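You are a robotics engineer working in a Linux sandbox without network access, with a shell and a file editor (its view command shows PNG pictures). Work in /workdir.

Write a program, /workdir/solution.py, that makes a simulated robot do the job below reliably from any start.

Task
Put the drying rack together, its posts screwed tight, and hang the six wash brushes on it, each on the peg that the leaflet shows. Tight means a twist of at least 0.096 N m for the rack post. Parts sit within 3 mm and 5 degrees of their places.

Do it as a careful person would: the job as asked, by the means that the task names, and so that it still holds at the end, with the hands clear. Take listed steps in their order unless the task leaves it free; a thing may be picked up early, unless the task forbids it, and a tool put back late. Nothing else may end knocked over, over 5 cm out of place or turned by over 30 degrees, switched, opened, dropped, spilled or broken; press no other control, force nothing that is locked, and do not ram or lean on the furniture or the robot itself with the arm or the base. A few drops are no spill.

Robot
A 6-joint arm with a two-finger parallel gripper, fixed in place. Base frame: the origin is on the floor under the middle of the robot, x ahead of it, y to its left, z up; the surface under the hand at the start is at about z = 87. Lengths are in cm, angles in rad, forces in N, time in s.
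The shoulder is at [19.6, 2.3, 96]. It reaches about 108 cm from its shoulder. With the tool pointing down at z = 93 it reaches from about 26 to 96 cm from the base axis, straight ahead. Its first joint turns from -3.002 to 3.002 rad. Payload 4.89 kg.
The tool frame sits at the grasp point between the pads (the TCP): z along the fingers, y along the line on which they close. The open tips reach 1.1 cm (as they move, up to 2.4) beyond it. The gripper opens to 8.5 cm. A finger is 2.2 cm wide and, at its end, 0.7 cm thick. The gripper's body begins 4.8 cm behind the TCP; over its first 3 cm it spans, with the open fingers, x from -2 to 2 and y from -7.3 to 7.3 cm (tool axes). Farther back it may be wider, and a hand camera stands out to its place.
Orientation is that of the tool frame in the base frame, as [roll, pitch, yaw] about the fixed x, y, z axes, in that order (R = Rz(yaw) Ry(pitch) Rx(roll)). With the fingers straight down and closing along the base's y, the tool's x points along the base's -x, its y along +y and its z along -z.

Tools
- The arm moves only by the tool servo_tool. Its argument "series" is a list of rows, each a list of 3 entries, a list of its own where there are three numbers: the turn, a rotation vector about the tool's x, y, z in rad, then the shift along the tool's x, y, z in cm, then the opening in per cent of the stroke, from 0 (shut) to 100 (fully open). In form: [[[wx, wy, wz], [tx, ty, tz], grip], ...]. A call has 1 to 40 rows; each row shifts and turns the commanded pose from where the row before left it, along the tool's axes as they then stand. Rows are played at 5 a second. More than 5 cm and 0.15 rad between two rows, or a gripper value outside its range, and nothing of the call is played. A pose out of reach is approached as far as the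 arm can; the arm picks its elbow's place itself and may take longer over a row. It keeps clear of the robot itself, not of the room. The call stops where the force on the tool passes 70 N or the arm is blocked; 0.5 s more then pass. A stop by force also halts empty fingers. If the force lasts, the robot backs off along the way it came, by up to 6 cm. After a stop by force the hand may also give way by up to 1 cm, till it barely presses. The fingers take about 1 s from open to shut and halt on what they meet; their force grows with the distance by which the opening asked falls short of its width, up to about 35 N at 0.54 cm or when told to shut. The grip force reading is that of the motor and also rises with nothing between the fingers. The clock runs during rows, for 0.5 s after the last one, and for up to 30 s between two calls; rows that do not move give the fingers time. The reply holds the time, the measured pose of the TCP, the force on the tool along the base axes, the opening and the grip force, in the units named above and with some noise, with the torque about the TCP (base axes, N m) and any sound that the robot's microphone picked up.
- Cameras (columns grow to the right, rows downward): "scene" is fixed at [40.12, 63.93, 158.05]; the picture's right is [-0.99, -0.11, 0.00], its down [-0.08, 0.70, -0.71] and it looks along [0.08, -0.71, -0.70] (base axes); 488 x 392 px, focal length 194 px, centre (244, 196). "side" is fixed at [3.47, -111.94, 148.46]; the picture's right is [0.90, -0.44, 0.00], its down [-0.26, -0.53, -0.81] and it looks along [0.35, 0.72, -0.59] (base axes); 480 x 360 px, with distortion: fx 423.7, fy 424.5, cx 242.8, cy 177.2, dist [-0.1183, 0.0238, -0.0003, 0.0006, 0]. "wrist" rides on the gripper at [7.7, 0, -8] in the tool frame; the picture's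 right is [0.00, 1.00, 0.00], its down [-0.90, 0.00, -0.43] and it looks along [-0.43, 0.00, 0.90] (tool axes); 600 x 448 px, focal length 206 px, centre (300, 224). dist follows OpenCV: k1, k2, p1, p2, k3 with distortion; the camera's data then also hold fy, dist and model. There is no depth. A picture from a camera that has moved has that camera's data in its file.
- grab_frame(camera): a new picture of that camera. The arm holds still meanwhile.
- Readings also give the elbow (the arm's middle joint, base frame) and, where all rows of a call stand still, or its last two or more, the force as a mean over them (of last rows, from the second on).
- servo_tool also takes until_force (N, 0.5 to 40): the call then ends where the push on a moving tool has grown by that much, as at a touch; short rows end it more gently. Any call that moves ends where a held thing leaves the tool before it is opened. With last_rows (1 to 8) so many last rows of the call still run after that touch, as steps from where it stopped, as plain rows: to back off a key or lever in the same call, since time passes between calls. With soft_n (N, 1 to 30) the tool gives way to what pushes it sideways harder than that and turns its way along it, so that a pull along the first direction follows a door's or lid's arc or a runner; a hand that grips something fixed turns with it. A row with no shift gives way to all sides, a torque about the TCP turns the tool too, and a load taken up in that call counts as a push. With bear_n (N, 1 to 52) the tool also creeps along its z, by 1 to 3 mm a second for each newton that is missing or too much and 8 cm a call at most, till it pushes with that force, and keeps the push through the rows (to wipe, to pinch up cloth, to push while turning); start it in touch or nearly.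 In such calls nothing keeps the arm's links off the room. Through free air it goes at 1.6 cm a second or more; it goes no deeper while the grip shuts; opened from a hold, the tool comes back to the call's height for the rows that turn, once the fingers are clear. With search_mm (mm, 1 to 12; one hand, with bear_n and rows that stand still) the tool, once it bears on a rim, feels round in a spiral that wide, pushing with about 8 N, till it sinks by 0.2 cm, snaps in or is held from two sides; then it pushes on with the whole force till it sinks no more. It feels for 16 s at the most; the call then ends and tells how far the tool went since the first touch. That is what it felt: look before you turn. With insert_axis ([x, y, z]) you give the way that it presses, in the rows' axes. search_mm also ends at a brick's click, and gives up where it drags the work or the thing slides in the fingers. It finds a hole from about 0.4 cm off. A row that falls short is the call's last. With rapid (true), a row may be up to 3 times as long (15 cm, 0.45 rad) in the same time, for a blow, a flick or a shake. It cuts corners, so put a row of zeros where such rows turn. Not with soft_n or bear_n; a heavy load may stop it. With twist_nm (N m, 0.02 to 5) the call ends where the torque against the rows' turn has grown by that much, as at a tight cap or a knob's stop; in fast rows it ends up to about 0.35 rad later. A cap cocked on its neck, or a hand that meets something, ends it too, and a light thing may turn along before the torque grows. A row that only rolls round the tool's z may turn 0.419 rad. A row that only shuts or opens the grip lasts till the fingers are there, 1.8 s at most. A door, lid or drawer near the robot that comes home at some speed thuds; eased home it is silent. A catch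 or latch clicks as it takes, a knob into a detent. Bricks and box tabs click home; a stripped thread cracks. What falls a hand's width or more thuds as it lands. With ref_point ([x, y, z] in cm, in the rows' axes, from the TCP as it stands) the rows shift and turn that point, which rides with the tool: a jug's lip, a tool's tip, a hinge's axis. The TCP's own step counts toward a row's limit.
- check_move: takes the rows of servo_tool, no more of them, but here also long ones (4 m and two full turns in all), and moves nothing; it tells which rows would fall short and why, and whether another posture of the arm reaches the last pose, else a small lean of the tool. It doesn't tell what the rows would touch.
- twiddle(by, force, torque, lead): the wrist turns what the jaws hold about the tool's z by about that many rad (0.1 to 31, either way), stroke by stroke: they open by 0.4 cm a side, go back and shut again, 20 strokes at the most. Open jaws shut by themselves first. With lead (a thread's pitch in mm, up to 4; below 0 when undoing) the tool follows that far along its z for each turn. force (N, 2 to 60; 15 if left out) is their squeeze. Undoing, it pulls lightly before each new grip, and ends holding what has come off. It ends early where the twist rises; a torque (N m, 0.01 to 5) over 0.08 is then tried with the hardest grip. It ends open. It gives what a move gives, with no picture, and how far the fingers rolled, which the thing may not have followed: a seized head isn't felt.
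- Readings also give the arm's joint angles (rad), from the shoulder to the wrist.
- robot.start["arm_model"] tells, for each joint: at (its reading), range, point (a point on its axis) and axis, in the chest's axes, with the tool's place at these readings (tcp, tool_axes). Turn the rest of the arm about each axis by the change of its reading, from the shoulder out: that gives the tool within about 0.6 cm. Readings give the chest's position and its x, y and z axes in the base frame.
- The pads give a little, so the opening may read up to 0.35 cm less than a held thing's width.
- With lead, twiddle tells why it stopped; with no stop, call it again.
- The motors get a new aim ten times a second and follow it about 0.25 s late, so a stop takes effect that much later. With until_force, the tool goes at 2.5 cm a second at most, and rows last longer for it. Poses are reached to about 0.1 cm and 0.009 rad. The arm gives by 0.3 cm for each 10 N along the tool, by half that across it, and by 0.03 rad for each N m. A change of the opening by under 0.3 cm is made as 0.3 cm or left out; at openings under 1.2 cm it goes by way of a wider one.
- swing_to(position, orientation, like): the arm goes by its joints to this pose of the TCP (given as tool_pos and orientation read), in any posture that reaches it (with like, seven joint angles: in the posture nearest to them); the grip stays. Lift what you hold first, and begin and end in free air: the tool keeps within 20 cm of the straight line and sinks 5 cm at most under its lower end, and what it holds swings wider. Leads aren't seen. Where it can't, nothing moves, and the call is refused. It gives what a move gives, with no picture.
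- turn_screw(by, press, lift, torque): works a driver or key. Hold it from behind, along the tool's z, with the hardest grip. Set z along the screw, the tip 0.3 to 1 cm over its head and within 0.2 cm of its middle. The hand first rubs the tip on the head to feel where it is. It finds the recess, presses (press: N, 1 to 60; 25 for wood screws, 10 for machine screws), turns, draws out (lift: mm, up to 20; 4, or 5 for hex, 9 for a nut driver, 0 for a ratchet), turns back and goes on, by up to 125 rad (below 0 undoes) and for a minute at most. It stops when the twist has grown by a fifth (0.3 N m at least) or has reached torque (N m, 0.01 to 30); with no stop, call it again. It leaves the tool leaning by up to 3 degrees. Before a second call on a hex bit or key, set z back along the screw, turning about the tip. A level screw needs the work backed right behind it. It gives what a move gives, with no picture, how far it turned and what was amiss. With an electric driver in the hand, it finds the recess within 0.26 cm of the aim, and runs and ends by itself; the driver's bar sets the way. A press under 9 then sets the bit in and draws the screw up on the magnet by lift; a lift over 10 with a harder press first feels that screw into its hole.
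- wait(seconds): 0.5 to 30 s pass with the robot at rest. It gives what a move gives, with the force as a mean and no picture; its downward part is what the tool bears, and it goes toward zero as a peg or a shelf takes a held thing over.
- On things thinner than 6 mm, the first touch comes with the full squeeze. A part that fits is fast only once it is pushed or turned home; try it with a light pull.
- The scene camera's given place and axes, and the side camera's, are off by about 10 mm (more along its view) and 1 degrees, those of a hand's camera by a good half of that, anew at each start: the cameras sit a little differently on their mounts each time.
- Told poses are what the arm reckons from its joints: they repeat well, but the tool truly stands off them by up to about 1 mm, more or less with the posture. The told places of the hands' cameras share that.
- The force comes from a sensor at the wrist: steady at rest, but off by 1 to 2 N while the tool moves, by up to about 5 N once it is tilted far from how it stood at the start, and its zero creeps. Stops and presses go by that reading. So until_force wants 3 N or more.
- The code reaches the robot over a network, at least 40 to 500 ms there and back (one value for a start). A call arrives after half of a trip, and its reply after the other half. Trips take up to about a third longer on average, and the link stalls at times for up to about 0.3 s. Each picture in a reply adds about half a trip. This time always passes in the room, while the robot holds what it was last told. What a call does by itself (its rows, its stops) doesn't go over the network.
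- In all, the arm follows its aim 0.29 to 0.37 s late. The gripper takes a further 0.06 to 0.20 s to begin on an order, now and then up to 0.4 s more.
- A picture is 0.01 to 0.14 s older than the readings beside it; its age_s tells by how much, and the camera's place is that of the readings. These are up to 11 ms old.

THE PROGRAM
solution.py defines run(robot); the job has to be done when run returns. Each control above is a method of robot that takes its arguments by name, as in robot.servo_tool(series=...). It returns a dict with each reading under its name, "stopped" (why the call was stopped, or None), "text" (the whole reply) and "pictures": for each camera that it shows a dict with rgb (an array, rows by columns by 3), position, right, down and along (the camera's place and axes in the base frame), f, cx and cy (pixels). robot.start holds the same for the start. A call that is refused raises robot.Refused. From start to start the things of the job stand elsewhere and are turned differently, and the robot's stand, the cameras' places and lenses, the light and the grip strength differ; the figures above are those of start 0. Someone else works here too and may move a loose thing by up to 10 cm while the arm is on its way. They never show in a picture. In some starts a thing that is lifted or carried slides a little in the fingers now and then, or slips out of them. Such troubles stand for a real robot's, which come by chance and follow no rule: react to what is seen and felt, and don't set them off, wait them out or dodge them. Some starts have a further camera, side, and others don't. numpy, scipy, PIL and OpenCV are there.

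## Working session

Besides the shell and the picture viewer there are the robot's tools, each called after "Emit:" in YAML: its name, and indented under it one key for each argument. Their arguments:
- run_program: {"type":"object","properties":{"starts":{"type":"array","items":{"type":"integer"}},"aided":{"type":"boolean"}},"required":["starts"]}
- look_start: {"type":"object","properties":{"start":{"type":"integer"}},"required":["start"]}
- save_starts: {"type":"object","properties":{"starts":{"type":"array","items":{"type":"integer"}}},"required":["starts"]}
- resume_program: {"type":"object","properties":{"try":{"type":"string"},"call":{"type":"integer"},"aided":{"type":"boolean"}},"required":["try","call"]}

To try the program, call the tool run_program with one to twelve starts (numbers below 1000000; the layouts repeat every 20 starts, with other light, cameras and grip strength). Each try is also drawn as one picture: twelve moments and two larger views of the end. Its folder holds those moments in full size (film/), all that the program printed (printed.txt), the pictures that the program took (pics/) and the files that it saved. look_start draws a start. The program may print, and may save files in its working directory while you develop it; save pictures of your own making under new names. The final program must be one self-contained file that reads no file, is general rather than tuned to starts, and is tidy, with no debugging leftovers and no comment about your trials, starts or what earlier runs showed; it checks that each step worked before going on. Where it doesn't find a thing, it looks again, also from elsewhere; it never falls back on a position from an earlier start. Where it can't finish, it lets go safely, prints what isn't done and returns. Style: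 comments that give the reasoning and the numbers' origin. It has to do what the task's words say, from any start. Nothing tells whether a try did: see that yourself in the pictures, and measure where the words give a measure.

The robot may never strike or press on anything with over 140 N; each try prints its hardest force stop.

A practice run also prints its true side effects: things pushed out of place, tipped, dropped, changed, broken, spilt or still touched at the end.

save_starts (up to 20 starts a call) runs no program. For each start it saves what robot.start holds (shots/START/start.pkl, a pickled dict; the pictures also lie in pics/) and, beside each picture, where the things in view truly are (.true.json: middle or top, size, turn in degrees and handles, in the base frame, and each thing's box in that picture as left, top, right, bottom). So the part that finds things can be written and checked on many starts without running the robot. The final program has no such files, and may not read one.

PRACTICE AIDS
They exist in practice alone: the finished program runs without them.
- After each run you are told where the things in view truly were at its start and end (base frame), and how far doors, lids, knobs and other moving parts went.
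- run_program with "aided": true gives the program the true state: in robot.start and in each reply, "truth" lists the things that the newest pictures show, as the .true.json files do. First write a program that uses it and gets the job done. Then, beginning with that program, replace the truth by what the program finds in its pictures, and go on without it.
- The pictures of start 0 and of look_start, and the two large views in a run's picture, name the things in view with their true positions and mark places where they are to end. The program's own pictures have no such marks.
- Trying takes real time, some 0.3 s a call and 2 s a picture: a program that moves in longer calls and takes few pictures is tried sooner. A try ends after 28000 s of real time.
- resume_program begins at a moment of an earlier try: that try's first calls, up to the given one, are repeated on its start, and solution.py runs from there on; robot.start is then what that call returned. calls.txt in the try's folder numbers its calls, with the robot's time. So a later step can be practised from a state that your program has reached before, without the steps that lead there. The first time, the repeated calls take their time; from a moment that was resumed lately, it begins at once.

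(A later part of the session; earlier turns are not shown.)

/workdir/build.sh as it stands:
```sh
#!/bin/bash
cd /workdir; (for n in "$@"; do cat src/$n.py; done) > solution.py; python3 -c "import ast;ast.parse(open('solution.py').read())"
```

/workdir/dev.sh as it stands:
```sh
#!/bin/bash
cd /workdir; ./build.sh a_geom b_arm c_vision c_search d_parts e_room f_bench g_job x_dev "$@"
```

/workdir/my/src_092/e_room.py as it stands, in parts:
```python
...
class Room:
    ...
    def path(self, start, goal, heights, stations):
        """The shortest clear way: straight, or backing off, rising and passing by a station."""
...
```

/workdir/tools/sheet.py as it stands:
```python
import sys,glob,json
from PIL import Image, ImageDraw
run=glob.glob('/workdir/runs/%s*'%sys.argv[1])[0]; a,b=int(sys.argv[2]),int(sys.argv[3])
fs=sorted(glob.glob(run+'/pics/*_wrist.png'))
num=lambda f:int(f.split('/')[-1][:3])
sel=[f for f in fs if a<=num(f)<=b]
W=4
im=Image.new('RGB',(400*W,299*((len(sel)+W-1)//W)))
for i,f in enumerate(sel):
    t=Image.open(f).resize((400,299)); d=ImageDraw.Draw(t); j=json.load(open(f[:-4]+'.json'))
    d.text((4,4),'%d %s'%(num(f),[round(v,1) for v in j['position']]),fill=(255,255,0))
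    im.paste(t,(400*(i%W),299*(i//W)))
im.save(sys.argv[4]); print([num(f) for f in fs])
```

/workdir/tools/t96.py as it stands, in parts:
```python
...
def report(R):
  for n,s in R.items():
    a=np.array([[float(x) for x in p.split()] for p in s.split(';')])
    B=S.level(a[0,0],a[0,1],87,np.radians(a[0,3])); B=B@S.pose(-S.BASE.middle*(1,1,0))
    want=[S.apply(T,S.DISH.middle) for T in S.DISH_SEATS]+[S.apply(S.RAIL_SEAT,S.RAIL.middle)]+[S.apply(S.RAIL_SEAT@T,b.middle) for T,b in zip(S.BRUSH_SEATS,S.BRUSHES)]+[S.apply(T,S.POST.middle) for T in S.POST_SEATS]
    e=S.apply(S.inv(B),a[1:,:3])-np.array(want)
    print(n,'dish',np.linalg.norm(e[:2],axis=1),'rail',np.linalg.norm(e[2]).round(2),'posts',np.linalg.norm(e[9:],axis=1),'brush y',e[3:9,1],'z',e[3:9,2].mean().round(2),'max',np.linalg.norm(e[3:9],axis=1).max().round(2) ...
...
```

Emit:
run_program:
  starts: [564,566,567,568,569,570,572,573,574,575,577,578]

```text
start 564: the program ran to its end; ended at 750 s after 281 calls; force stops 0; side effects: none; picture: runs/093_start564/film.png
truly, at the start (base frame, cm): drying rack base middle [47.4, -58.2, 88.6], turned -85.0 degrees; drip dish middle [37.1, -51.6, 87.8], turned -91.0 degrees; drip dish middle [36.5, -64.7, 87.8], turned -98.0 degrees; peg rail middle [26.8, -62.0, 87.8], turned -97.0 degrees; red wash brush middle [33.2, -29.7, 88.5], turned -80.0 degrees; yellow wash brush middle [31.3, -17.6, 88.5], turned -80.0 degrees; green wash brush middle [34.9, -37.7, 88.5], turned -80.0 degrees; blue wash brush middle [32.4, -21.5, 88.5], turned -80.0 degrees; white wash brush middle [34.6, -33.6, 88.5], turned -80.0 degrees; black wash brush middle [33.5, -25.5, 88.5], turned -80.0 degrees; rack post middle [50.1, -23.7, 97.6],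 turned -106.0 degrees; rack post middle [48.4, -29.9, 97.6], turned -106.0 degrees
truly, at the end (base frame, cm): drying rack base middle [47.4, -58.1, 88.6], turned -85.0 degrees; drip dish middle [45.2, -52.6, 89.1], turned -85.0 degrees; drip dish middle [46.2, -64.1, 89.1], turned -85.0 degrees; peg rail middle [48.3, -58.1, 106.6], turned -85.0 degrees; red wash brush middle [46.2, -48.7, 99.6], turned -84.0 degrees; yellow wash brush middle [46.6, -52.5, 99.8], turned -85.0 degrees; green wash brush middle [46.9, -56.3, 100.0], turned -85.0 degrees; blue wash brush middle [47.2, -60.1, 100.2], turned -85.0 degrees; white wash brush middle [47.6, -63.8, 100.4], turned -85.0 degrees; black wash brush middle [47.7, -67.7, 100.6], turned -85.0 degrees; rack post middle [49.2, -50.4, 98.4], turned 85.0 degrees; rack post middle [50.6, -65.5, 98.4], turned 77.0 degrees; drying rack leaflet middle [66.4, -57.1, 100.3], turned -92.0 degrees; dropper middle [40.0, -78.0, 87.7], turned -160.0 degrees; brush rest middle [34.0, -27.5, 87.6], turned -80.0 degrees; lid middle [62.0, -24.0, 103.7], turned -180.0 degrees
truly, parts that move: art cupboard drawer slides from 0 (shut) to 445 (open) mm: 0 at the start, 0 to 0 on the way, 0 at the end
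rail: it slipped out of the fingers
The rack is built, and the brushes hang on it.

start 566: the program ran to its end; ended at 723 s after 262 calls; force stops 0; side effects: none; picture: runs/093_start566/film.png
truly, at the start (base frame, cm): drying rack base middle [55.6, -58.3, 88.6], turned -92.0 degrees; drip dish middle [39.8, -49.3, 87.8], turned -77.0 degrees; drip dish middle [44.9, -63.1, 87.8], turned -78.0 degrees; peg rail middle [30.7, -56.9, 87.8], turned 95.0 degrees; red wash brush middle [35.2, -30.2, 88.5], turned -95.0 degrees; yellow wash brush middle [36.6, -18.0, 88.5], turned -95.0 degrees; green wash brush middle [34.9, -38.4, 88.5], turned -95.0 degrees; blue wash brush middle [36.6, -22.1, 88.5], turned -95.0 degrees; white wash brush middle [35.7, -34.4, 88.5], turned -95.0 degrees; black wash brush middle [36.6, -26.3, 88.5], turned -95.0 degrees; rack post middle [56.5, -31.6, 97.6], turned -113.0 degrees; rack post middle [54.0, -37.4, 97.6], turned -113.0 degrees; brush rest middle [36.6, -28.3, 87.6], turned -95.0 degrees
truly, at the end (base frame, cm): drying rack base middle [55.6, -58.3, 88.6], turned -92.0 degrees; drip dish middle [54.1, -52.4, 89.1], turned -92.0 degrees; drip dish middle [53.7, -64.0, 89.1], turned -91.0 degrees; peg rail middle [56.5, -58.4, 106.6], turned -92.0 degrees; red wash brush middle [55.5, -48.9, 99.6], turned -92.0 degrees; yellow wash brush middle [55.3, -52.6, 99.8], turned -93.0 degrees; green wash brush middle [55.2, -56.4, 100.0], turned -93.0 degrees; blue wash brush middle [55.1, -60.2, 100.2], turned -92.0 degrees; white wash brush middle [55.1, -64.0, 100.4], turned -92.0 degrees; black wash brush middle [54.7, -67.9, 100.6], turned -92.0 degrees; rack post middle [58.3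, -50.8, 98.4], turned 65.0 degrees; rack post middle [57.8, -66.0, 98.4], turned 69.0 degrees; drying rack leaflet middle [72.2, -56.5, 100.3], turned -90.0 degrees; post holder middle [55.2, -34.5, 88.1], turned -113.0 degrees; dropper middle [45.0, -78.0, 87.7], turned -160.0 degrees; lid middle [67.0, -24.0, 103.7], turned 180.0 degrees
truly, parts that move: art cupboard drawer slides from 0 (shut) to 445 (open) mm: 0 at the start, 0 to 0 on the way, 0 at the end
The rack is built, and the brushes hang on it.

start 567: the program ran to its end; ended at 862 s after 295 calls; force stops 0; side effects: none; picture: runs/093_start567/film.png
truly, at the start (base frame, cm): drying rack base middle [49.3, -67.3, 88.6], turned -91.0 degrees; drip dish middle [36.3, -58.5, 87.8], turned -92.0 degrees; drip dish middle [38.9, -76.2, 87.8], turned -79.0 degrees; peg rail middle [28.8, -64.6, 87.8], turned -88.0 degrees; red wash brush middle [36.6, -39.0, 88.5], turned -87.0 degrees; yellow wash brush middle [36.3, -26.7, 88.5], turned -87.0 degrees; green wash brush middle [37.4, -47.2, 88.5], turned -87.0 degrees; blue wash brush middle [36.9, -30.8, 88.5], turned -87.0 degrees; white wash brush middle [37.6, -43.1, 88.5], turned -87.0 degrees; black wash brush middle [37.4, -34.9, 88.5], turned -87.0 degrees; rack post middle [50.9, -34.5, 97.6], turned -83.0 degrees; rack post middle [51.7, -40.9, 97.6], turned -83.0 degrees; brush rest middle [37.7, -36.9, 87.6], turned -87.0 degrees; post holder middle [51.3, -37.7, 88.1], turned -83.0 degrees; lid middle [62.0, -34.0, 103.7], turned 180.0 degrees
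truly, at the end (base frame, cm): drying rack base middle [44.5, -64.3, 88.6], turned -91.0 degrees; drip dish middle [42.9, -58.5, 89.1], turned -91.0 degrees; drip dish middle [42.7, -70.0, 89.1], turned -91.0 degrees; peg rail middle [45.4, -64.3, 106.6], turned -91.0 degrees; red wash brush middle [44.4, -54.8, 99.6], turned -91.0 degrees; yellow wash brush middle [44.1, -58.6, 99.8], turned -92.0 degrees; green wash brush middle [44.1, -62.4, 100.0], turned -90.0 degrees; blue wash brush middle [44.0, -66.2, 100.2], turned -91.0 degrees; white wash brush middle [44.1, -70.0, 100.4], turned -91.0 degrees; black wash brush middle [43.8, -73.8, 100.6], turned -91.0 degrees; rack post middle [47.2, -56.7, 98.4], turned 98.0 degrees; rack post middle [46.9, -71.9, 98.4], turned 98.0 degrees; drying rack leaflet middle [66.8, -63.2, 100.3], turned -91.0 degrees; brush rest middle [37.7, -36.9, 87.6], turned -87.0 degrees; lid middle [62.0, -34.0, 103.7], turned 180.0 degrees; post holder middle [51.3, -37.7, 88.1], turned -83.0 degrees
truly, parts that move: art cupboard drawer slides from 0 (shut) to 445 (open) mm: 0 at the start, 0 to 0 on the way, 0 at the end
right dish: the dish is not where it was
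green brush: the green brush has to be taken another way
The rack is built, and the brushes hang on it.

start 568: the program ran to its end; ended at 800 s after 280 calls; force stops 0; side effects: none; picture: runs/093_start568/film.png
truly, at the start (base frame, cm): drying rack base middle [49.8, -53.7, 88.6], turned -91.0 degrees; drip dish middle [38.0, -46.0, 87.8], turned -81.0 degrees; drip dish middle [37.2, -60.0, 87.8], turned -60.0 degrees; peg rail middle [26.8, -54.3, 87.8], turned -85.0 degrees; red wash brush middle [33.6, -28.1, 88.5], turned -87.0 degrees; yellow wash brush middle [33.1, -15.8, 88.5], turned -87.0 degrees; green wash brush middle [34.5, -36.2, 88.5], turned -87.0 degrees; blue wash brush middle [33.7, -19.8, 88.5], turned -87.0 degrees; white wash brush middle [34.6, -32.1, 88.5], turned -87.0 degrees; black wash brush middle [34.3, -23.9, 88.5], turned -87.0 degrees; rack post middle [46.8, -26.0, 97.6], turned -79.0 degrees; rack post middle [48.0, -32.2, 97.6], turned -79.0 degrees; lid middle [62.0, -24.0, 103.7], turned -180.0 degrees; brush rest middle [34.7, -25.9, 87.6], turned -87.0 degrees; post holder middle [47.4, -29.1, 88.1], turned -79.0 degrees; glass storage jar middle [62.0, -24.0, 95.2], turned -180.0 degrees
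truly, at the end (base frame, cm): drying rack base middle [49.9, -53.7, 88.6], turned -92.0 degrees; drip dish middle [48.3, -47.9, 89.1], turned -91.0 degrees; drip dish middle [48.0, -59.5, 89.1], turned -92.0 degrees; peg rail middle [50.8, -53.8, 106.6], turned -92.0 degrees; red wash brush middle [49.5, -44.2, 99.6], turned -91.0 degrees; yellow wash brush middle [49.6, -48.0, 99.8], turned -91.0 degrees; green wash brush middle [49.4, -51.8, 100.0], turned -92.0 degrees; blue wash brush middle [49.3, -55.6, 100.2], turned -92.0 degrees; white wash brush middle [49.4, -59.5, 100.4], turned -91.0 degrees; black wash brush middle [49.0, -63.2, 100.6], turned -92.0 degrees; rack post middle [52.6, -46.2, 98.4], turned 111.0 degrees; rack post middle [52.2, -61.4, 98.4], turned 108.0 degrees; drying rack leaflet middle [66.5, -56.5, 100.3], turned -91.0 degrees; lid middle [62.0, -24.0, 103.7], turned -180.0 degrees; post holder middle [47.4, -29.1, 88.1], turned -79.0 degrees; dropper middle [40.0, -78.0, 87.7], turned -160.0 degrees
truly, parts that move: art cupboard drawer slides from 0 (shut) to 445 (open) mm: 0 at the start, 0 to 0 on the way, 0 at the end
left dish: it slipped out of the fingers
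right dish: it slipped out of the fingers
The rack is built, and the brushes hang on it.

start 569: the program ran to its end; ended at 747 s after 278 calls; force stops 0; side effects: none; picture: runs/093_start569/film.png
truly, at the start (base frame, cm): drying rack base middle [35.3, -63.2, 88.6], turned -134.0 degrees; drip dish middle [34.9, -47.2, 87.8], turned -117.0 degrees; drip dish middle [24.7, -56.1, 87.8], turned -126.0 degrees; peg rail middle [21.4, -45.6, 87.8], turned -125.0 degrees; red wash brush middle [43.0, -30.0, 88.5], turned -134.0 degrees; yellow wash brush middle [51.6, -21.3, 88.5], turned -134.0 degrees; green wash brush middle [37.6, -36.2, 88.5], turned -134.0 degrees; blue wash brush middle [49.1, -24.5, 88.5], turned -134.0 degrees; white wash brush middle [40.7, -33.5, 88.5], turned -134.0 degrees; black wash brush middle [46.5, -27.7, 88.5], turned -134.0 degrees; rack post middle [51.1, -44.6, 97.6], turned -105.0 degrees; rack post middle [49.4, -50.8, 97.6], turned -105.0 degrees; lid middle [69.3, -46.7, 103.7], turned 135.0 degrees; brush rest middle [45.3, -29.4, 87.6], turned -134.0 degrees; post holder middle [50.3, -47.7, 88.1], turned -105.0 degrees; glass storage jar middle [69.3, -46.7, 95.2], turned 135.0 degrees
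truly, at the end (base frame, cm): drying rack base middle [35.4, -63.2, 88.6], turned -134.0 degrees; drip dish middle [38.2, -57.8, 89.1], turned -134.0 degrees; drip dish middle [30.2, -66.3, 89.1], turned -134.0 degrees; peg rail middle [36.0, -63.8, 106.6], turned -134.0 degrees; red wash brush middle [41.7, -56.1, 99.6], turned -134.0 degrees; yellow wash brush middle [39.0, -58.9, 99.8], turned -134.0 degrees; green wash brush middle [36.5, -61.7, 100.0], turned -134.0 degrees; blue wash brush middle [33.8, -64.4, 100.2], turned -134.0 degrees; white wash brush middle [31.2, -67.1, 100.4], turned -134.0 degrees; black wash brush middle [28.6, -69.8, 100.6], turned -133.0 degrees; rack post middle [42.5, -59.5, 98.4], turned 34.0 degrees; rack post middle [31.9, -70.4, 98.4], turned 31.0 degrees; drying rack leaflet middle [48.9, -73.9, 100.3], turned -134.0 degrees; post holder middle [50.3, -47.7, 88.1], turned -105.0 degrees; dropper middle [15.6, -69.3, 87.7], turned 155.0 degrees; brush rest middle [45.3, -29.4, 87.6], turned -134.0 degrees
truly, parts that move: art cupboard drawer slides from 0 (shut) to 445 (open) mm: 0 at the start, 0 to 0 on the way, 0 at the end
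rail: it slipped out of the fingers
The rack is built, and the brushes hang on it.

start 570: the program ran to its end; ended at 752 s after 256 calls; force stops 0; side effects: none; picture: runs/093_start570/film.png
truly, at the start (base frame, cm): drying rack base middle [78.5, -29.7, 88.6], turned -92.0 degrees; drip dish middle [65.8, -17.3, 87.8], turned -89.0 degrees; drip dish middle [66.3, -36.5, 87.8], turned 86.0 degrees; peg rail middle [57.9, -29.9, 87.8], turned -85.0 degrees; red wash brush middle [63.0, 1.4, 88.5], turned -88.0 degrees; yellow wash brush middle [62.8, 13.7, 88.5], turned -88.0 degrees; green wash brush middle [63.7, -6.8, 88.5], turned -88.0 degrees; blue wash brush middle [63.4, 9.6, 88.5], turned -88.0 degrees; white wash brush middle [64.0, -2.7, 88.5], turned -88.0 degrees; black wash brush middle [63.9, 5.5, 88.5], turned -88.0 degrees; rack post middle [80.2, 5.5, 97.6], turned -122.0 degrees; rack post middle [76.9, 0.1, 97.6], turned -122.0 degrees; brush rest middle [64.2, 3.5, 87.6], turned -88.0 degrees; post holder middle [78.5, 2.8, 88.1], turned -122.0 degrees; lid middle [92.0, 6.0, 103.7], turned 180.0 degrees; glass storage jar middle [92.0, 6.0, 95.2], turned 180.0 degrees
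truly, at the end (base frame, cm): drying rack base middle [78.5, -29.7, 88.6], turned -92.0 degrees; drip dish middle [77.0, -23.9, 89.1], turned -92.0 degrees; drip dish middle [76.6, -35.5, 89.1], turned 88.0 degrees; peg rail middle [79.4, -29.7, 106.6], turned -92.0 degrees; red wash brush middle [78.5, -20.2, 99.6], turned -92.0 degrees; yellow wash brush middle [78.4, -24.0, 99.8], turned -92.0 degrees; green wash brush middle [78.1, -27.8, 100.0], turned -92.0 degrees; blue wash brush middle [78.3, -31.6, 100.2], turned -92.0 degrees; white wash brush middle [77.9, -35.4, 100.4], turned -93.0 degrees; black wash brush middle [77.5, -39.1, 100.6], turned -92.0 degrees; rack post middle [81.3, -22.2, 98.4], turned 58.0 degrees; rack post middle [80.7, -37.4, 98.4], turned 56.0 degrees; drying rack leaflet middle [96.0, -24.3, 100.3], turned -88.0 degrees; dropper middle [70.0, -48.0, 87.7], turned -160.0 degrees; lid middle [92.0, 6.0, 103.7], turned 180.0 degrees; post holder middle [78.5, 2.8, 88.1], turned -122.0 degrees
truly, parts that move: art cupboard drawer slides from 0 (shut) to 445 (open) mm: 0 at the start, 0 to 0 on the way, 0 at the end
The rack is built, and the brushes hang on it.

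start 572: the program ran to its end; ended at 830 s after 271 calls; force stops 0; side effects: none; picture: runs/093_start572/film.png
truly, at the start (base frame, cm): drying rack base middle [38.0, -68.4, 88.6], turned -137.0 degrees; drip dish middle [36.2, -53.5, 87.8], turned 28.0 degrees; drip dish middle [24.1, -65.8, 87.8], turned -129.0 degrees; peg rail middle [24.3, -48.7, 87.8], turned 56.0 degrees; red wash brush middle [46.8, -35.9, 88.5], turned -127.0 degrees; yellow wash brush middle [54.4, -26.2, 88.5], turned -127.0 degrees; green wash brush middle [42.2, -42.7, 88.5], turned -127.0 degrees; blue wash brush middle [52.2, -29.7, 88.5], turned -127.0 degrees; white wash brush middle [45.0, -39.7, 88.5], turned -127.0 degrees; black wash brush middle [50.1, -33.3, 88.5], turned -127.0 degrees; rack post middle [56.7, -46.0, 97.6], turned -109.0 degrees; rack post middle [54.6, -52.0, 97.6], turned -109.0 degrees; brush rest middle [49.0, -35.0, 87.6], turned -127.0 degrees; lid middle [69.3, -53.7, 103.7], turned 135.0 degrees; post holder middle [55.6, -49.0, 88.1], turned -109.0 degrees; glass storage jar middle [69.3, -53.7, 95.2], turned 135.0 degrees
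truly, at the end (base frame, cm): drying rack base middle [38.0, -68.4, 88.6], turned -137.0 degrees; drip dish middle [41.1, -63.2, 89.1], turned 43.0 degrees; drip dish middle [32.6, -71.1, 89.1], turned -137.0 degrees; peg rail middle [38.6, -69.0, 106.6], turned -137.0 degrees; red wash brush middle [44.7, -61.6, 99.6], turned -137.0 degrees; yellow wash brush middle [42.0, -64.3, 99.8], turned -137.0 degrees; green wash brush middle [39.2, -66.8, 100.1], turned -137.0 degrees; blue wash brush middle [36.4, -69.5, 100.2], turned -137.0 degrees; white wash brush middle [33.8, -72.1, 100.4], turned -137.0 degrees; black wash brush middle [30.8, -74.7, 100.7], turned -137.0 degrees; rack post middle [45.3, -65.1, 98.4], turned 31.0 degrees; rack post middle [34.1, -75.4, 98.4], turned 37.0 degrees; drying rack leaflet middle [50.0, -80.4, 100.3], turned -135.0 degrees; post holder middle [55.6, -49.0, 88.1], turned -109.0 degrees; lid middle [69.3, -53.7, 103.7], turned 135.0 degrees; dropper middle [15.6, -76.4, 87.7], turned 155.0 degrees
truly, parts that move: art cupboard drawer slides from 0 (shut) to 445 (open) mm: 0 at the start, 0 to 0 on the way, 0 at the end
left dish: it slipped out of the fingers
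The rack is built, and the brushes hang on it.

start 573: the program ran to its end; ended at 1003 s after 351 calls; force stops 0; side effects: none; picture: runs/093_start573/film.png
truly, at the start (base frame, cm): drying rack base middle [47.8, -51.3, 88.6], turned -91.0 degrees; drip dish middle [37.1, -49.8, 87.8], turned -111.0 degrees; drip dish middle [37.9, -64.9, 87.8], turned -86.0 degrees; peg rail middle [26.9, -55.7, 87.8], turned 81.0 degrees; red wash brush middle [33.8, -27.1, 88.5], turned -91.0 degrees; yellow wash brush middle [34.3, -14.8, 88.5], turned -91.0 degrees; green wash brush middle [34.0, -35.3, 88.5], turned -91.0 degrees; blue wash brush middle [34.6, -19.0, 88.5], turned -91.0 degrees; white wash brush middle [34.5, -31.3, 88.5], turned -91.0 degrees; black wash brush middle [34.9, -23.1, 88.5], turned -91.0 degrees; rack post middle [48.8, -25.0, 97.6], turned -86.0 degrees; rack post middle [49.3, -31.4, 97.6], turned -86.0 degrees; brush rest middle [35.0, -25.1, 87.6], turned -91.0 degrees
truly, at the end (base frame, cm): drying rack base middle [47.8, -51.1, 88.6], turned -91.0 degrees; drip dish middle [46.3, -45.3, 89.1], turned -92.0 degrees; drip dish middle [46.0, -56.8, 89.1], turned -91.0 degrees; peg rail middle [48.7, -51.2, 106.6], turned -91.0 degrees; red wash brush middle [47.7, -41.6, 99.7], turned -92.0 degrees; yellow wash brush middle [47.3, -45.4, 99.9], turned -90.0 degrees; green wash brush middle [47.2, -49.2, 100.1], turned -93.0 degrees; blue wash brush middle [47.1, -53.0, 100.3], turned -92.0 degrees; white wash brush middle [47.4, -56.8, 100.5], turned -91.0 degrees; black wash brush middle [46.9, -60.6, 100.7], turned -91.0 degrees; rack post middle [50.5, -43.6, 98.4], turned 180.0 degrees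; rack post middle [50.1, -58.8, 98.4], turned 99.0 degrees; drying rack leaflet middle [65.2, -57.0, 100.3], turned -90.0 degrees; lid middle [62.0, -24.0, 103.7], turned -180.0 degrees; post holder middle [49.0, -28.2, 88.1], turned -86.0 degrees; brush rest middle [35.0, -25.1, 87.6], turned -91.0 degrees
truly, parts that move: art cupboard drawer slides from 0 (shut) to 445 (open) mm: 0 at the start, 0 to 0 on the way, 0 at the end
right dish: the fingers met something 0.5 cm before the dish
left post: the post stands on its stud, and has to be taken from above
left post: the post is not where it was
left post: the post stands on its stud, and has to be taken from above
The rack is built, and the brushes hang on it.

start 574: the program ran to its end; ended at 785 s after 290 calls; force stops 0; side effects: none; picture: runs/093_start574/film.png
truly, at the start (base frame, cm): drying rack base middle [47.5, -65.2, 88.6], turned -85.0 degrees; drip dish middle [35.8, -55.7, 87.8], turned -91.0 degrees; drip dish middle [37.2, -68.4, 87.8], turned -90.0 degrees; peg rail middle [28.0, -63.4, 87.8], turned -91.0 degrees; red wash brush middle [31.5, -35.2, 88.5], turned -100.0 degrees; yellow wash brush middle [33.9, -23.2, 88.5], turned -100.0 degrees; green wash brush middle [30.4, -43.4, 88.5], turned -100.0 degrees; blue wash brush middle [33.5, -27.3, 88.5], turned -100.0 degrees; white wash brush middle [31.5, -39.4, 88.5], turned -100.0 degrees; black wash brush middle [33.2, -31.4, 88.5], turned -100.0 degrees; rack post middle [45.0, -37.1, 97.6], turned -90.0 degrees; rack post middle [45.0, -43.5, 97.6], turned -90.0 degrees; lid middle [62.0, -29.0, 103.7], turned 180.0 degrees; glass storage jar middle [62.0, -29.0, 95.2], turned 180.0 degrees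; post holder middle [45.0, -40.3, 88.1], turned -90.0 degrees; brush rest middle [33.0, -33.4, 87.6], turned -100.0 degrees
truly, at the end (base frame, cm): drying rack base middle [45.7, -63.6, 88.6], turned -85.0 degrees; drip dish middle [43.5, -58.1, 89.1], turned -85.0 degrees; drip dish middle [44.5, -69.5, 89.1], turned -85.0 degrees; peg rail middle [46.6, -63.6, 106.6], turned -85.0 degrees; red wash brush middle [44.5, -54.2, 99.6], turned -84.0 degrees; yellow wash brush middle [44.9, -58.0, 99.8], turned -85.0 degrees; green wash brush middle [45.2, -61.8, 100.0], turned -85.0 degrees; blue wash brush middle [45.6, -65.6, 100.2], turned -86.0 degrees; white wash brush middle [45.9, -69.4, 100.4], turned -85.0 degrees; black wash brush middle [46.2, -73.1, 100.6], turned -85.0 degrees; rack post middle [47.5, -55.9, 98.4], turned 95.0 degrees; rack post middle [48.8, -71.0, 98.4], turned 95.0 degrees; dropper middle [40.0, -83.0, 87.7], turned -160.0 degrees; drying rack leaflet middle [67.1, -61.6, 100.3], turned -90.0 degrees; post holder middle [45.0, -40.3, 88.1], turned -90.0 degrees; brush rest middle [33.0, -33.4, 87.6], turned -100.0 degrees
truly, parts that move: art cupboard drawer slides from 0 (shut) to 445 (open) mm: 0 at the start, 0 to 0 on the way, 0 at the end
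rail: the base is not where it was
The rack is built, and the brushes hang on it.

start 575: the program ran to its end; ended at 780 s after 277 calls; force stops 0; side effects: none; picture: runs/093_start575/film.png
truly, at the start (base frame, cm): drying rack base middle [43.4, -63.8, 88.6], turned -77.0 degrees; drip dish middle [29.1, -56.2, 87.8], turned -92.0 degrees; drip dish middle [31.9, -69.3, 87.8], turned -85.0 degrees; peg rail middle [21.6, -60.4, 87.8], turned -92.0 degrees; red wash brush middle [24.7, -32.9, 88.5], turned -90.0 degrees; yellow wash brush middle [24.9, -20.6, 88.5], turned -90.0 degrees; green wash brush middle [25.1, -41.1, 88.5], turned -90.0 degrees; blue wash brush middle [25.3, -24.7, 88.5], turned -90.0 degrees; white wash brush middle [25.5, -37.0, 88.5], turned -90.0 degrees; black wash brush middle [25.7, -28.8, 88.5], turned -90.0 degrees; rack post middle [42.6, -36.9, 97.6], turned -61.0 degrees; rack post middle [45.7, -42.5, 97.6], turned -61.0 degrees; lid middle [57.0, -29.0, 103.7], turned -180.0 degrees; glass storage jar middle [57.0, -29.0, 95.2], turned -180.0 degrees; post holder middle [44.2, -39.7, 88.1], turned -61.0 degrees; brush rest middle [25.9, -30.8, 87.6], turned -90.0 degrees
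truly, at the end (base frame, cm): drying rack base middle [43.4, -63.7, 88.6], turned -77.0 degrees; drip dish middle [40.4, -58.5, 89.1], turned -76.0 degrees; drip dish middle [43.1, -69.7, 89.1], turned -77.0 degrees; peg rail middle [44.3, -63.5, 106.6], turned -77.0 degrees; red wash brush middle [40.7, -54.6, 99.6], turned -76.0 degrees; yellow wash brush middle [41.6, -58.3, 99.8], turned -77.0 degrees; green wash brush middle [42.5, -62.0, 100.0], turned -78.0 degrees; blue wash brush middle [43.4, -65.7, 100.2], turned -77.0 degrees; white wash brush middle [44.3, -69.4, 100.4], turned -77.0 degrees; black wash brush middle [45.1, -73.1, 100.6], turned -77.0 degrees; rack post middle [44.1, -55.8, 98.4], turned 136.0 degrees; rack post middle [47.6, -70.6, 98.4], turned 133.0 degrees; drying rack leaflet middle [62.3, -61.5, 100.3], turned -90.0 degrees; dropper middle [35.0, -83.0, 87.7], turned -160.0 degrees; post holder middle [44.2, -39.7, 88.1], turned -61.0 degrees; lid middle [57.0, -29.0, 103.7], turned -180.0 degrees
truly, parts that move: art cupboard drawer slides from 0 (shut) to 445 (open) mm: 0 at the start, 0 to 0 on the way, 0 at the end
green brush: it slipped out of the fingers
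The rack is built, and the brushes hang on it.

start 577: the program ran to its end; ended at 1196 s after 497 calls; force stops 0; side effects: none; picture: runs/093_start577/film.png
truly, at the start (base frame, cm): drying rack base middle [27.0, -67.8, 88.6], turned -144.0 degrees; drip dish middle [27.0, -51.7, 87.8], turned -129.0 degrees; drip dish middle [14.3, -63.9, 87.8], turned -136.0 degrees; peg rail middle [15.1, -50.1, 87.8], turned -140.0 degrees; red wash brush middle [38.8, -36.7, 88.5], turned -133.0 degrees; yellow wash brush middle [47.3, -27.8, 88.5], turned -133.0 degrees; green wash brush middle [33.5, -43.0, 88.5], turned -133.0 degrees; blue wash brush middle [44.8, -31.0, 88.5], turned -133.0 degrees; white wash brush middle [36.6, -40.2, 88.5], turned -133.0 degrees; black wash brush middle [42.3, -34.3, 88.5], turned -133.0 degrees; rack post middle [47.9, -46.6, 97.6], turned -122.0 degrees; rack post middle [44.5, -52.0, 97.6], turned -122.0 degrees; dropper middle [8.5, -76.4, 87.7], turned 155.0 degrees
truly, at the end (base frame, cm): drying rack base middle [27.0, -67.9, 88.6], turned -144.0 degrees; drip dish middle [30.8, -63.1, 89.1], turned -144.0 degrees; drip dish middle [21.3, -69.8, 89.1], turned -144.0 degrees; peg rail middle [27.5, -68.6, 106.6], turned -144.0 degrees; red wash brush middle [34.5, -61.9, 99.6], turned -144.0 degrees; yellow wash brush middle [31.5, -64.4, 99.9], turned -144.0 degrees; green wash brush middle [28.2, -66.4, 100.0], turned -144.0 degrees; blue wash brush middle [25.3, -68.6, 100.2], turned -144.0 degrees; white wash brush middle [22.2, -70.9, 100.4], turned -144.0 degrees; black wash brush middle [19.1, -73.0, 100.6], turned -144.0 degrees; rack post middle [34.7, -65.5, 98.4], turned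 9.0 degrees; rack post middle [22.3, -74.3, 98.4], turned 6.0 degrees; drying rack leaflet middle [43.7, -78.4, 100.3], turned -134.0 degrees; dropper middle [8.5, -76.4, 87.7], turned 155.0 degrees; post holder middle [46.2, -49.3, 88.1], turned -122.0 degrees; lid middle [62.2, -53.7, 103.7], turned 135.0 degrees
truly, parts that move: art cupboard drawer slides from 0 (shut) to 445 (open) mm: 0 at the start, 0 to 0 on the way, 0 at the end
black brush: the black brush has to be taken another way
black brush: the black brush has to be taken another way
black brush: the black brush has to be taken another way
black brush: the black brush has to be taken another way
black brush: the black brush has to be taken another way
black brush: it slipped out of the fingers
black brush: the black brush has to be taken another way
black brush: the black brush has to be taken another way
black brush: the black brush has to be taken another way
black brush: the black brush has to be taken another way
black brush: the black brush has to be taken another way
black brush: the black brush has to be taken another way
black brush: the black brush has to be taken another way
The rack is built, and the brushes hang on it.

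start 578: the program ran to its end; ended at 728 s after 268 calls; force stops 0; side effects: none; picture: runs/093_start578/film.png
truly, at the start (base frame, cm): drying rack base middle [48.4, -58.5, 88.6], turned -87.0 degrees; drip dish middle [39.2, -50.5, 87.8], turned -91.0 degrees; drip dish middle [37.4, -63.7, 87.8], turned -90.0 degrees; peg rail middle [27.1, -54.9, 87.8], turned -76.0 degrees; red wash brush middle [35.4, -30.1, 88.5], turned -92.0 degrees; yellow wash brush middle [36.0, -17.8, 88.5], turned -92.0 degrees; green wash brush middle [35.5, -38.3, 88.5], turned -92.0 degrees; blue wash brush middle [36.2, -21.9, 88.5], turned -92.0 degrees; white wash brush middle [36.0, -34.2, 88.5], turned -92.0 degrees; black wash brush middle [36.5, -26.0, 88.5], turned -92.0 degrees; rack post middle [50.6, -28.2, 97.6], turned -106.0 degrees; rack post middle [48.9, -34.3, 97.6], turned -106.0 degrees; brush rest middle [36.6, -28.1, 87.6], turned -92.0 degrees; post holder middle [49.7, -31.3, 88.1], turned -106.0 degrees
truly, at the end (base frame, cm): drying rack base middle [48.5, -58.5, 88.6], turned -87.0 degrees; drip dish middle [46.5, -52.8, 89.1], turned -87.0 degrees; drip dish middle [47.1, -64.4, 89.1], turned -87.0 degrees; peg rail middle [49.4, -58.4, 106.6], turned -87.0 degrees; red wash brush middle [47.7, -49.0, 99.6], turned -87.0 degrees; yellow wash brush middle [47.9, -52.7, 99.8], turned -87.0 degrees; green wash brush middle [47.9, -56.5, 100.0], turned -87.0 degrees; blue wash brush middle [48.3, -60.4, 100.2], turned -87.0 degrees; white wash brush middle [48.6, -64.2, 100.4], turned -87.0 degrees; black wash brush middle [48.8, -67.9, 100.6], turned -87.0 degrees; rack post middle [50.6, -50.8, 98.4], turned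 85.0 degrees; rack post middle [51.4, -65.9, 98.4], turned 84.0 degrees; drying rack leaflet middle [65.8, -57.1, 100.3], turned -90.0 degrees; dropper middle [40.0, -78.0, 87.7], turned -160.0 degrees; post holder middle [49.7, -31.3, 88.1], turned -106.0 degrees; brush rest middle [36.6, -28.1, 87.6], turned -92.0 degrees
truly, parts that move: art cupboard drawer slides from 0 (shut) to 445 (open) mm: 0 at the start, 0 to 0 on the way, 0 at the end
right dish: it slipped out of the fingers
The rack is built, and the brushes hang on it.
```

```bash
cd /workdir && cat > tools/t_093.py <<'E'
import sys
sys.path.insert(0,'/workdir/tools')
from t96 import report
R={
564:"47.4 -58.1 88.6 -85;45.2 -52.6 89.1 -85;46.2 -64.1 89.1 -85;48.3 -58.1 106.6 -85;46.2 -48.7 99.6 -84;46.6 -52.5 99.8 -85;46.9 -56.3 100.0 -85;47.2 -60.1 100.2 -85;47.6 -63.8 100.4 -85;47.7 -67.7 100.6 -85;49.2 -50.4 98.4 0;50.6 -65.5 98.4 0",
566:"55.6 -58.3 88.6 -92;54.1 -52.4 89.1 -92;53.7 -64.0 89.1 -91;56.5 -58.4 106.6 -92;55.5 -48.9 99.6 -92;55.3 -52.6 99.8 -93;55.2 -56.4 100.0 -93;55.1 -60.2 100.2 -92;55.1 -64.0 100.4 -92;54.7 -67.9 100.6 -92;58.3 -50.8 98.4 0;57.8 -66.0 98.4 0",
567:"44.5 -64.3 88.6 -91;42.9 -58.5 89.1 -91;42.7 -70.0 89.1 -91;45.4 -64.3 106.6 -91;44.4 -54.8 99.6 -91;44.1 -58.6 99.8 -92;44.1 -62.4 100.0 -90;44.0 -66.2 100.2 -91;44.1 -70.0 100.4 -91;43.8 -73.8 100.6 -91;47.2 -56.7 98.4 0;46.9 -71.9 98.4 0",
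568:"49.9 -53.7 88.6 -92;48.3 -47.9 89.1 -91;48.0 -59.5 89.1 -92;50.8 -53.8 106.6 -92;49.5 -44.2 99.6 -91;49.6 -48.0 99.8 -91;49.4 -51.8 100.0 -92;49.3 -55.6 100.2 -92;49.4 -59.5 100.4 -91;49.0 -63.2 100.6 -92;52.6 -46.2 98.4 0;52.2 -61.4 98.4 0",
569:"35.4 -63.2 88.6 -134;38.2 -57.8 89.1 -134;30.2 -66.3 89.1 -134;36.0 -63.8 106.6 -134;41.7 -56.1 99.6 -134;39.0 -58.9 99.8 -134;36.5 -61.7 100.0 -134;33.8 -64.4 100.2 -134;31.2 -67.1 100.4 -134;28.6 -69.8 100.6 -133;42.5 -59.5 98.4 0;31.9 -70.4 98.4 0",
570:"78.5 -29.7 88.6 -92;77.0 -23.9 89.1 -92;76.6 -35.5 89.1 88;79.4 -29.7 106.6 -92;78.5 -20.2 99.6 -92;78.4 -24.0 99.8 -92;78.1 -27.8 100.0 -92;78.3 -31.6 100.2 -92;77.9 -35.4 100.4 -93;77.5 -39.1 100.6 -92;81.3 -22.2 98.4 0;80.7 -37.4 98.4 0",
572:"38.0 -68.4 88.6 -137;41.1 -63.2 89.1 43;32.6 -71.1 89.1 -137;38.6 -69.0 106.6 -137;44.7 -61.6 99.6 -137;42.0 -64.3 99.8 -137;39.2 -66.8 100.1 -137;36.4 -69.5 100.2 -137;33.8 -72.1 100.4 -137;30.8 -74.7 100.7 -137;45.3 -65.1 98.4 0;34.1 -75.4 98.4 0",
573:"47.8 -51.1 88.6 -91;46.3 -45.3 89.1 -92;46.0 -56.8 89.1 -91;48.7 -51.2 106.6 -91;47.7 -41.6 99.7 -92;47.3 -45.4 99.9 -90;47.2 -49.2 100.1 -93;47.1 -53.0 100.3 -92;47.4 -56.8 100.5 -91;46.9 -60.6 100.7 -91;50.5 -43.6 98.4 0;50.1 -58.8 98.4 0",
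574:"45.7 -63.6 88.6 -85;43.5 -58.1 89.1 -85;44.5 -69.5 89.1 -85;46.6 -63.6 106.6 -85;44.5 -54.2 99.6 -84;44.9 -58.0 99.8 -85;45.2 -61.8 100.0 -85;45.6 -65.6 100.2 -86;45.9 -69.4 100.4 -85;46.2 -73.1 100.6 -85;47.5 -55.9 98.4 0;48.8 -71.0 98.4 0",
575:"43.4 -63.7 88.6 -77;40.4 -58.5 89.1 -76;43.1 -69.7 89.1 -77;44.3 -63.5 106.6 -77;40.7 -54.6 99.6 -76;41.6 -58.3 99.8 -77;42.5 -62.0 100.0 -78;43.4 -65.7 100.2 -77;44.3 -69.4 100.4 -77;45.1 -73.1 100.6 -77;44.1 -55.8 98.4 0;47.6 -70.6 98.4 0",
577:"27.0 -67.9 88.6 -144;30.8 -63.1 89.1 -144;21.3 -69.8 89.1 -144;27.5 -68.6 106.6 -144;34.5 -61.9 99.6 -144;31.5 -64.4 99.9 -144;28.2 -66.4 100.0 -144;25.3 -68.6 100.2 -144;22.2 -70.9 100.4 -144;19.1 -73.0 100.6 -144;34.7 -65.5 98.4 0;22.3 -74.3 98.4 0",
578:"48.5 -58.5 88.6 -87;46.5 -52.8 89.1 -87;47.1 -64.4 89.1 -87;49.4 -58.4 106.6 -87;47.7 -49.0 99.6 -87;47.9 -52.7 99.8 -87;47.9 -56.5 100.0 -87;48.3 -60.4 100.2 -87;48.6 -64.2 100.4 -87;48.8 -67.9 100.6 -87;50.6 -50.8 98.4 0;51.4 -65.9 98.4 0",
}
report(R)
E
python3 tools/t_093.py; ls runs/093_start577/pics/*wrist.png | wc -l; python3 tools/sheet.py 093_start577 232 330 my/x.png; ./dev.sh
```

```text
564 dish [0.14 0.09] rail 0.09 posts [0.11 0.15] brush y [ 0.09  0.16  0.13  0.1   0.17 -0.07] z -0.37 max 0.41 yaw 1.0
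566 dish [0.07 0.06] rail 0.09 posts [0.04 0.07] brush y [ 0.04 -0.03  0.    0.04  0.17 -0.09] z -0.37 max 0.41 yaw 1.0
567 dish [0.06 0.09] rail 0.05 posts [0.17 0.14] brush y [ 0.2  -0.03  0.04  0.    0.17 -0.06] z -0.37 max 0.42 yaw 1.0
568 dish [0.13 0.08] rail 0.09 posts [0.04 0.17] brush y [-0.26 -0.03 -0.1  -0.06  0.17 -0.1 ] z -0.37 max 0.45 yaw 1.0
569 dish [0.07 0.13] rail 0.01 posts [0.14 0.08] brush y [0.07 0.07 0.22 0.15 0.16 0.16] z -0.37 max 0.43 yaw 1.0
570 dish [0.08 0.08] rail 0.06 posts [0.14 0.07] brush y [ 0.14  0.17  0.    0.34  0.07 -0.2 ] z -0.37 max 0.5 yaw 1.0
572 dish [0.05 0.05] rail 0.03 posts [0.17 0.07] brush y [0.07 0.2  0.12 0.18 0.31 0.17] z -0.34 max 0.49 yaw 0.0
573 dish [0.11 0.09] rail 0.1 posts [0.18 0.07] brush y [ 0.2  -0.13 -0.16 -0.2   0.17 -0.26] z -0.27 max 0.38 yaw 2.0
574 dish [0.14 0.06] rail 0.09 posts [0.11 0.06] brush y [0.09 0.16 0.13 0.2  0.16 0.14] z -0.37 max 0.43 yaw 1.0
575 dish [0.09 0.08] rail 0.07 posts [0.08 0.16] brush y [-0.11 -0.07 -0.02  0.02  0.06  0.01] z -0.37 max 0.39 yaw 1.0
577 dish [0.12 0.14] rail 0.01 posts [0.19 0.04] brush y [ 0.02  0.28 -0.04  0.04  0.08 -0.05] z -0.35 max 0.39 yaw 0.0
578 dish [0.05 0.05] rail 0.08 posts [0.1  0.12] brush y [ 0.17  0.17 -0.02  0.17  0.27  0.28] z -0.37 max 0.47 yaw 0.0
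154
[0, 4, 6, 9, 11, 14, 17, 19, 22, 24, 27, 35, 37, 40, 44, 50, 53, 55, 61, 64, 70, 72, 74, 80, 84, 91, 94, 96, 110, 113, 118, 121, 123, 136, 139, 144, 148, 150, 157, 162, 167, 169, 171, 178, 180, 185, 187, 190, 197, 199, 205, 207, 209, 215, 217, 223, 225, 227, 234, 236, 242, 245, 247, 253, 255, 261, 267, 269, 271, 273, 275, 281, 287, 289, 291, 293, 295, 301, 307, 309, 311, 313, 315, 321, 327, 329, 331, 333, 335, 340, 347, 349, 351, 353, 355, 363, 365, 368, 370, 372, 377, 383, 385, 387, 389, 391, 397, 403, 405, 407, 409, 411, 416, 423, 425, 427, 429, 431, 436, 442, 444, 446, 449, 451, 456, 462, 464, 466, 468, 470, 475, 482, 484, 486, 488, 490, 495, 501, 503, 505, 507, 510, 515, 518, 520, 522, 528, 530, 532, 534, 536, 538, 540, 543]
```

Emit:
run_program:
  starts: [577]

```text
start 577: the program ran to its end; ended at 738 s after 258 calls; force stops 0; side effects: none; picture: runs/094_start577/film.png
truly, at the start (base frame, cm): drying rack base middle [27.0, -67.8, 88.6], turned -144.0 degrees; drip dish middle [27.0, -51.7, 87.8], turned -129.0 degrees; drip dish middle [14.3, -63.9, 87.8], turned -136.0 degrees; peg rail middle [15.1, -50.1, 87.8], turned -140.0 degrees; red wash brush middle [38.8, -36.7, 88.5], turned -133.0 degrees; yellow wash brush middle [47.3, -27.8, 88.5], turned -133.0 degrees; green wash brush middle [33.5, -43.0, 88.5], turned -133.0 degrees; blue wash brush middle [44.8, -31.0, 88.5], turned -133.0 degrees; white wash brush middle [36.6, -40.2, 88.5], turned -133.0 degrees; black wash brush middle [42.3, -34.3, 88.5], turned -133.0 degrees; rack post middle [47.9, -46.6, 97.6], turned -122.0 degrees; rack post middle [44.5, -52.0, 97.6], turned -122.0 degrees; dropper middle [8.5, -76.4, 87.7], turned 155.0 degrees
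truly, at the end (base frame, cm): drying rack base middle [27.0, -67.8, 88.6], turned -144.0 degrees; drip dish middle [30.8, -63.1, 89.1], turned -144.0 degrees; drip dish middle [21.3, -69.9, 89.1], turned -144.0 degrees; peg rail middle [27.6, -68.5, 106.6], turned -144.0 degrees; red wash brush middle [34.5, -61.9, 99.6], turned -144.0 degrees; yellow wash brush middle [31.4, -64.1, 99.8], turned -144.0 degrees; green wash brush middle [28.3, -66.3, 100.0], turned -144.0 degrees; blue wash brush middle [25.2, -68.6, 100.2], turned -144.0 degrees; white wash brush middle [22.2, -70.9, 100.4], turned -144.0 degrees; black wash brush middle [19.1, -72.9, 100.6], turned -144.0 degrees; rack post middle [34.7, -65.4, 98.4], turned 9.0 degrees; rack post middle [22.3, -74.3, 98.4], turned 7.0 degrees; drying rack leaflet middle [43.7, -78.4, 100.3], turned -134.0 degrees; dropper middle [8.5, -76.4, 87.7], turned 155.0 degrees; post holder middle [46.2, -49.3, 88.1], turned -122.0 degrees; lid middle [62.2, -53.7, 103.7], turned 135.0 degrees
truly, parts that move: art cupboard drawer slides from 0 (shut) to 445 (open) mm: 0 at the start, 0 to 0 on the way, 0 at the end
18 -0.005 -0.004] mid [ 25.211 -68.754 100.074]
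      fit white brush v[74] s0.72 l0.98 n156 step [ 0.028  0.011 -0.034 -0.004 -0.013  0.016] mid [ 22.083 -70.912 100.518]
      fit white brush v[75] s0.72 l0.65 n264 step [-0.086 -0.099 -0.266  0.053 -0.006  0.016] mid [ 22.111 -71.131 100.404]
      fit black brush v[74] s0.77 l0.63 n185 step [-0.204 -0.051 -0.287 -0.004  0.006 -0.014] mid [ 19.172 -73.178 100.485]
      fit black brush v[75] s0.68 l0.44 n240 step [-0.13  -0.29  -0.284  0.039  0.003 -0.007] mid [ 18.952 -73.355 100.559]
The rack is built, and the brushes hang on it.
                                                                                                                                                                                                                                                                                                                                                                                                                                                                                                                                                                                                                                                                                                                                                                                                                                                                                                                                                                                                                                                                                                                                                                                                                                                                                                                                                                                                                                                                                                                                                                                                                                                                                                                                                                                                                                                                                                                                 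                                           

cpu 67
```

```bash
cd /workdir && ls && md5sum solution.py my/final_092.py && ls src && diff -r src my/src_092 && echo same; ls tools; ls -d */ | tail -20
```

```text
build.sh
dev.sh
my
pics
runs
shots
solution.py
src
start0
tools
f5ce25a28be1b8cb1e83f9b57be04887  solution.py
ca9495ae6b69eb7a47230939a11ed62a  my/final_092.py
a_geom.py
b_arm.py
c_search.py
c_vision.py
d_parts.py
e_room.py
exp_head.py
f_bench.py
g_job.py
x_dev.py
x_exp.py
y1.py
y10.py
y11.py
y12.py
y13.py
y14.py
y15.py
y16.py
y17.py
y18.py
y19.py
y2.py
y20.py
y21.py
y22.py
y3.py
y4.py
y5.py
y6.py
y7.py
y8.py
y9.py
z_arg.py
z_res.py
same
ba0.py
ba1.py
c.py
cal.pkl
crop.py
data.py
dev.py
dry.py
drysum.sh
e1.py
e2.py
e3.py
e4.py
e5.py
e70.py
e71.py
e72.py
ed.py
layouts.py
log.py
mkresume.py
model.py
montage0.py
ortho.py
replay.py
sheet.py
t1.py
t10.py
t100.py
t101.py
t102.py
t103.py
t104.py
t105.py
t106.py
t107.py
t108.py
t109.py
t11.py
t110.py
t111.py
t112.py
t113.py
t114.py
t115.py
t116.py
t117.py
t118.py
t119.py
t12.py
t120.py
t121.py
t122.py
t123.py
t124.py
t125.py
t126.py
t127.py
t128.py
t129.py
t13.py
t13.txt
t130.py
t131.py
t132.py
t14.py
t140.py
t141.py
t142.py
t143.py
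t144.py
t145.py
t146.py
t15.py
t150.py
t151.py
t16.py
t160.py
t17.py
t18.py
t19.py
t2.py
t20.py
t21.py
t22.py
t23.py
t24.py
t25.py
t26.py
t3.py
t30.py
t31.py
t32.py
t33.py
t34.py
t35.py
t36.py
t37.py
t38.py
t39.py
t4.py
t40.py
t41.py
t42.py
t43.py
t44.py
t45.py
t46.py
t47.py
t48.py
t49.py
t5.py
t50.py
t51.py
t52.py
t53.py
t54.py
t55.py
t56.py
t57.py
t58.py
t59.py
t6.py
t60.py
t61.py
t62.py
t63.py
t64.py
t65.py
t66.py
t67.py
t68.py
t69.py
t7.py
t70.py
t71.py
t72.py
t73.py
t74.py
t75.py
t76.py
t77.py
t78.py
t79.py
t8.py
t80.py
t81.py
t82.py
t83.py
t84.py
t85.py
t86.py
t87.py
t88.py
t89.py
t9.py
t90.py
t91.py
t92.py
t93.py
t94.py
t95.py
t96.py
t97.py
t98.py
t99.py
t_082.py
t_091.py
t_092.py
t_093.py
tidy.sh
v1.py
v2.py
v3.py
v4.py
z.py
my/
pics/
runs/
shots/
src/
start0/
tools/
```

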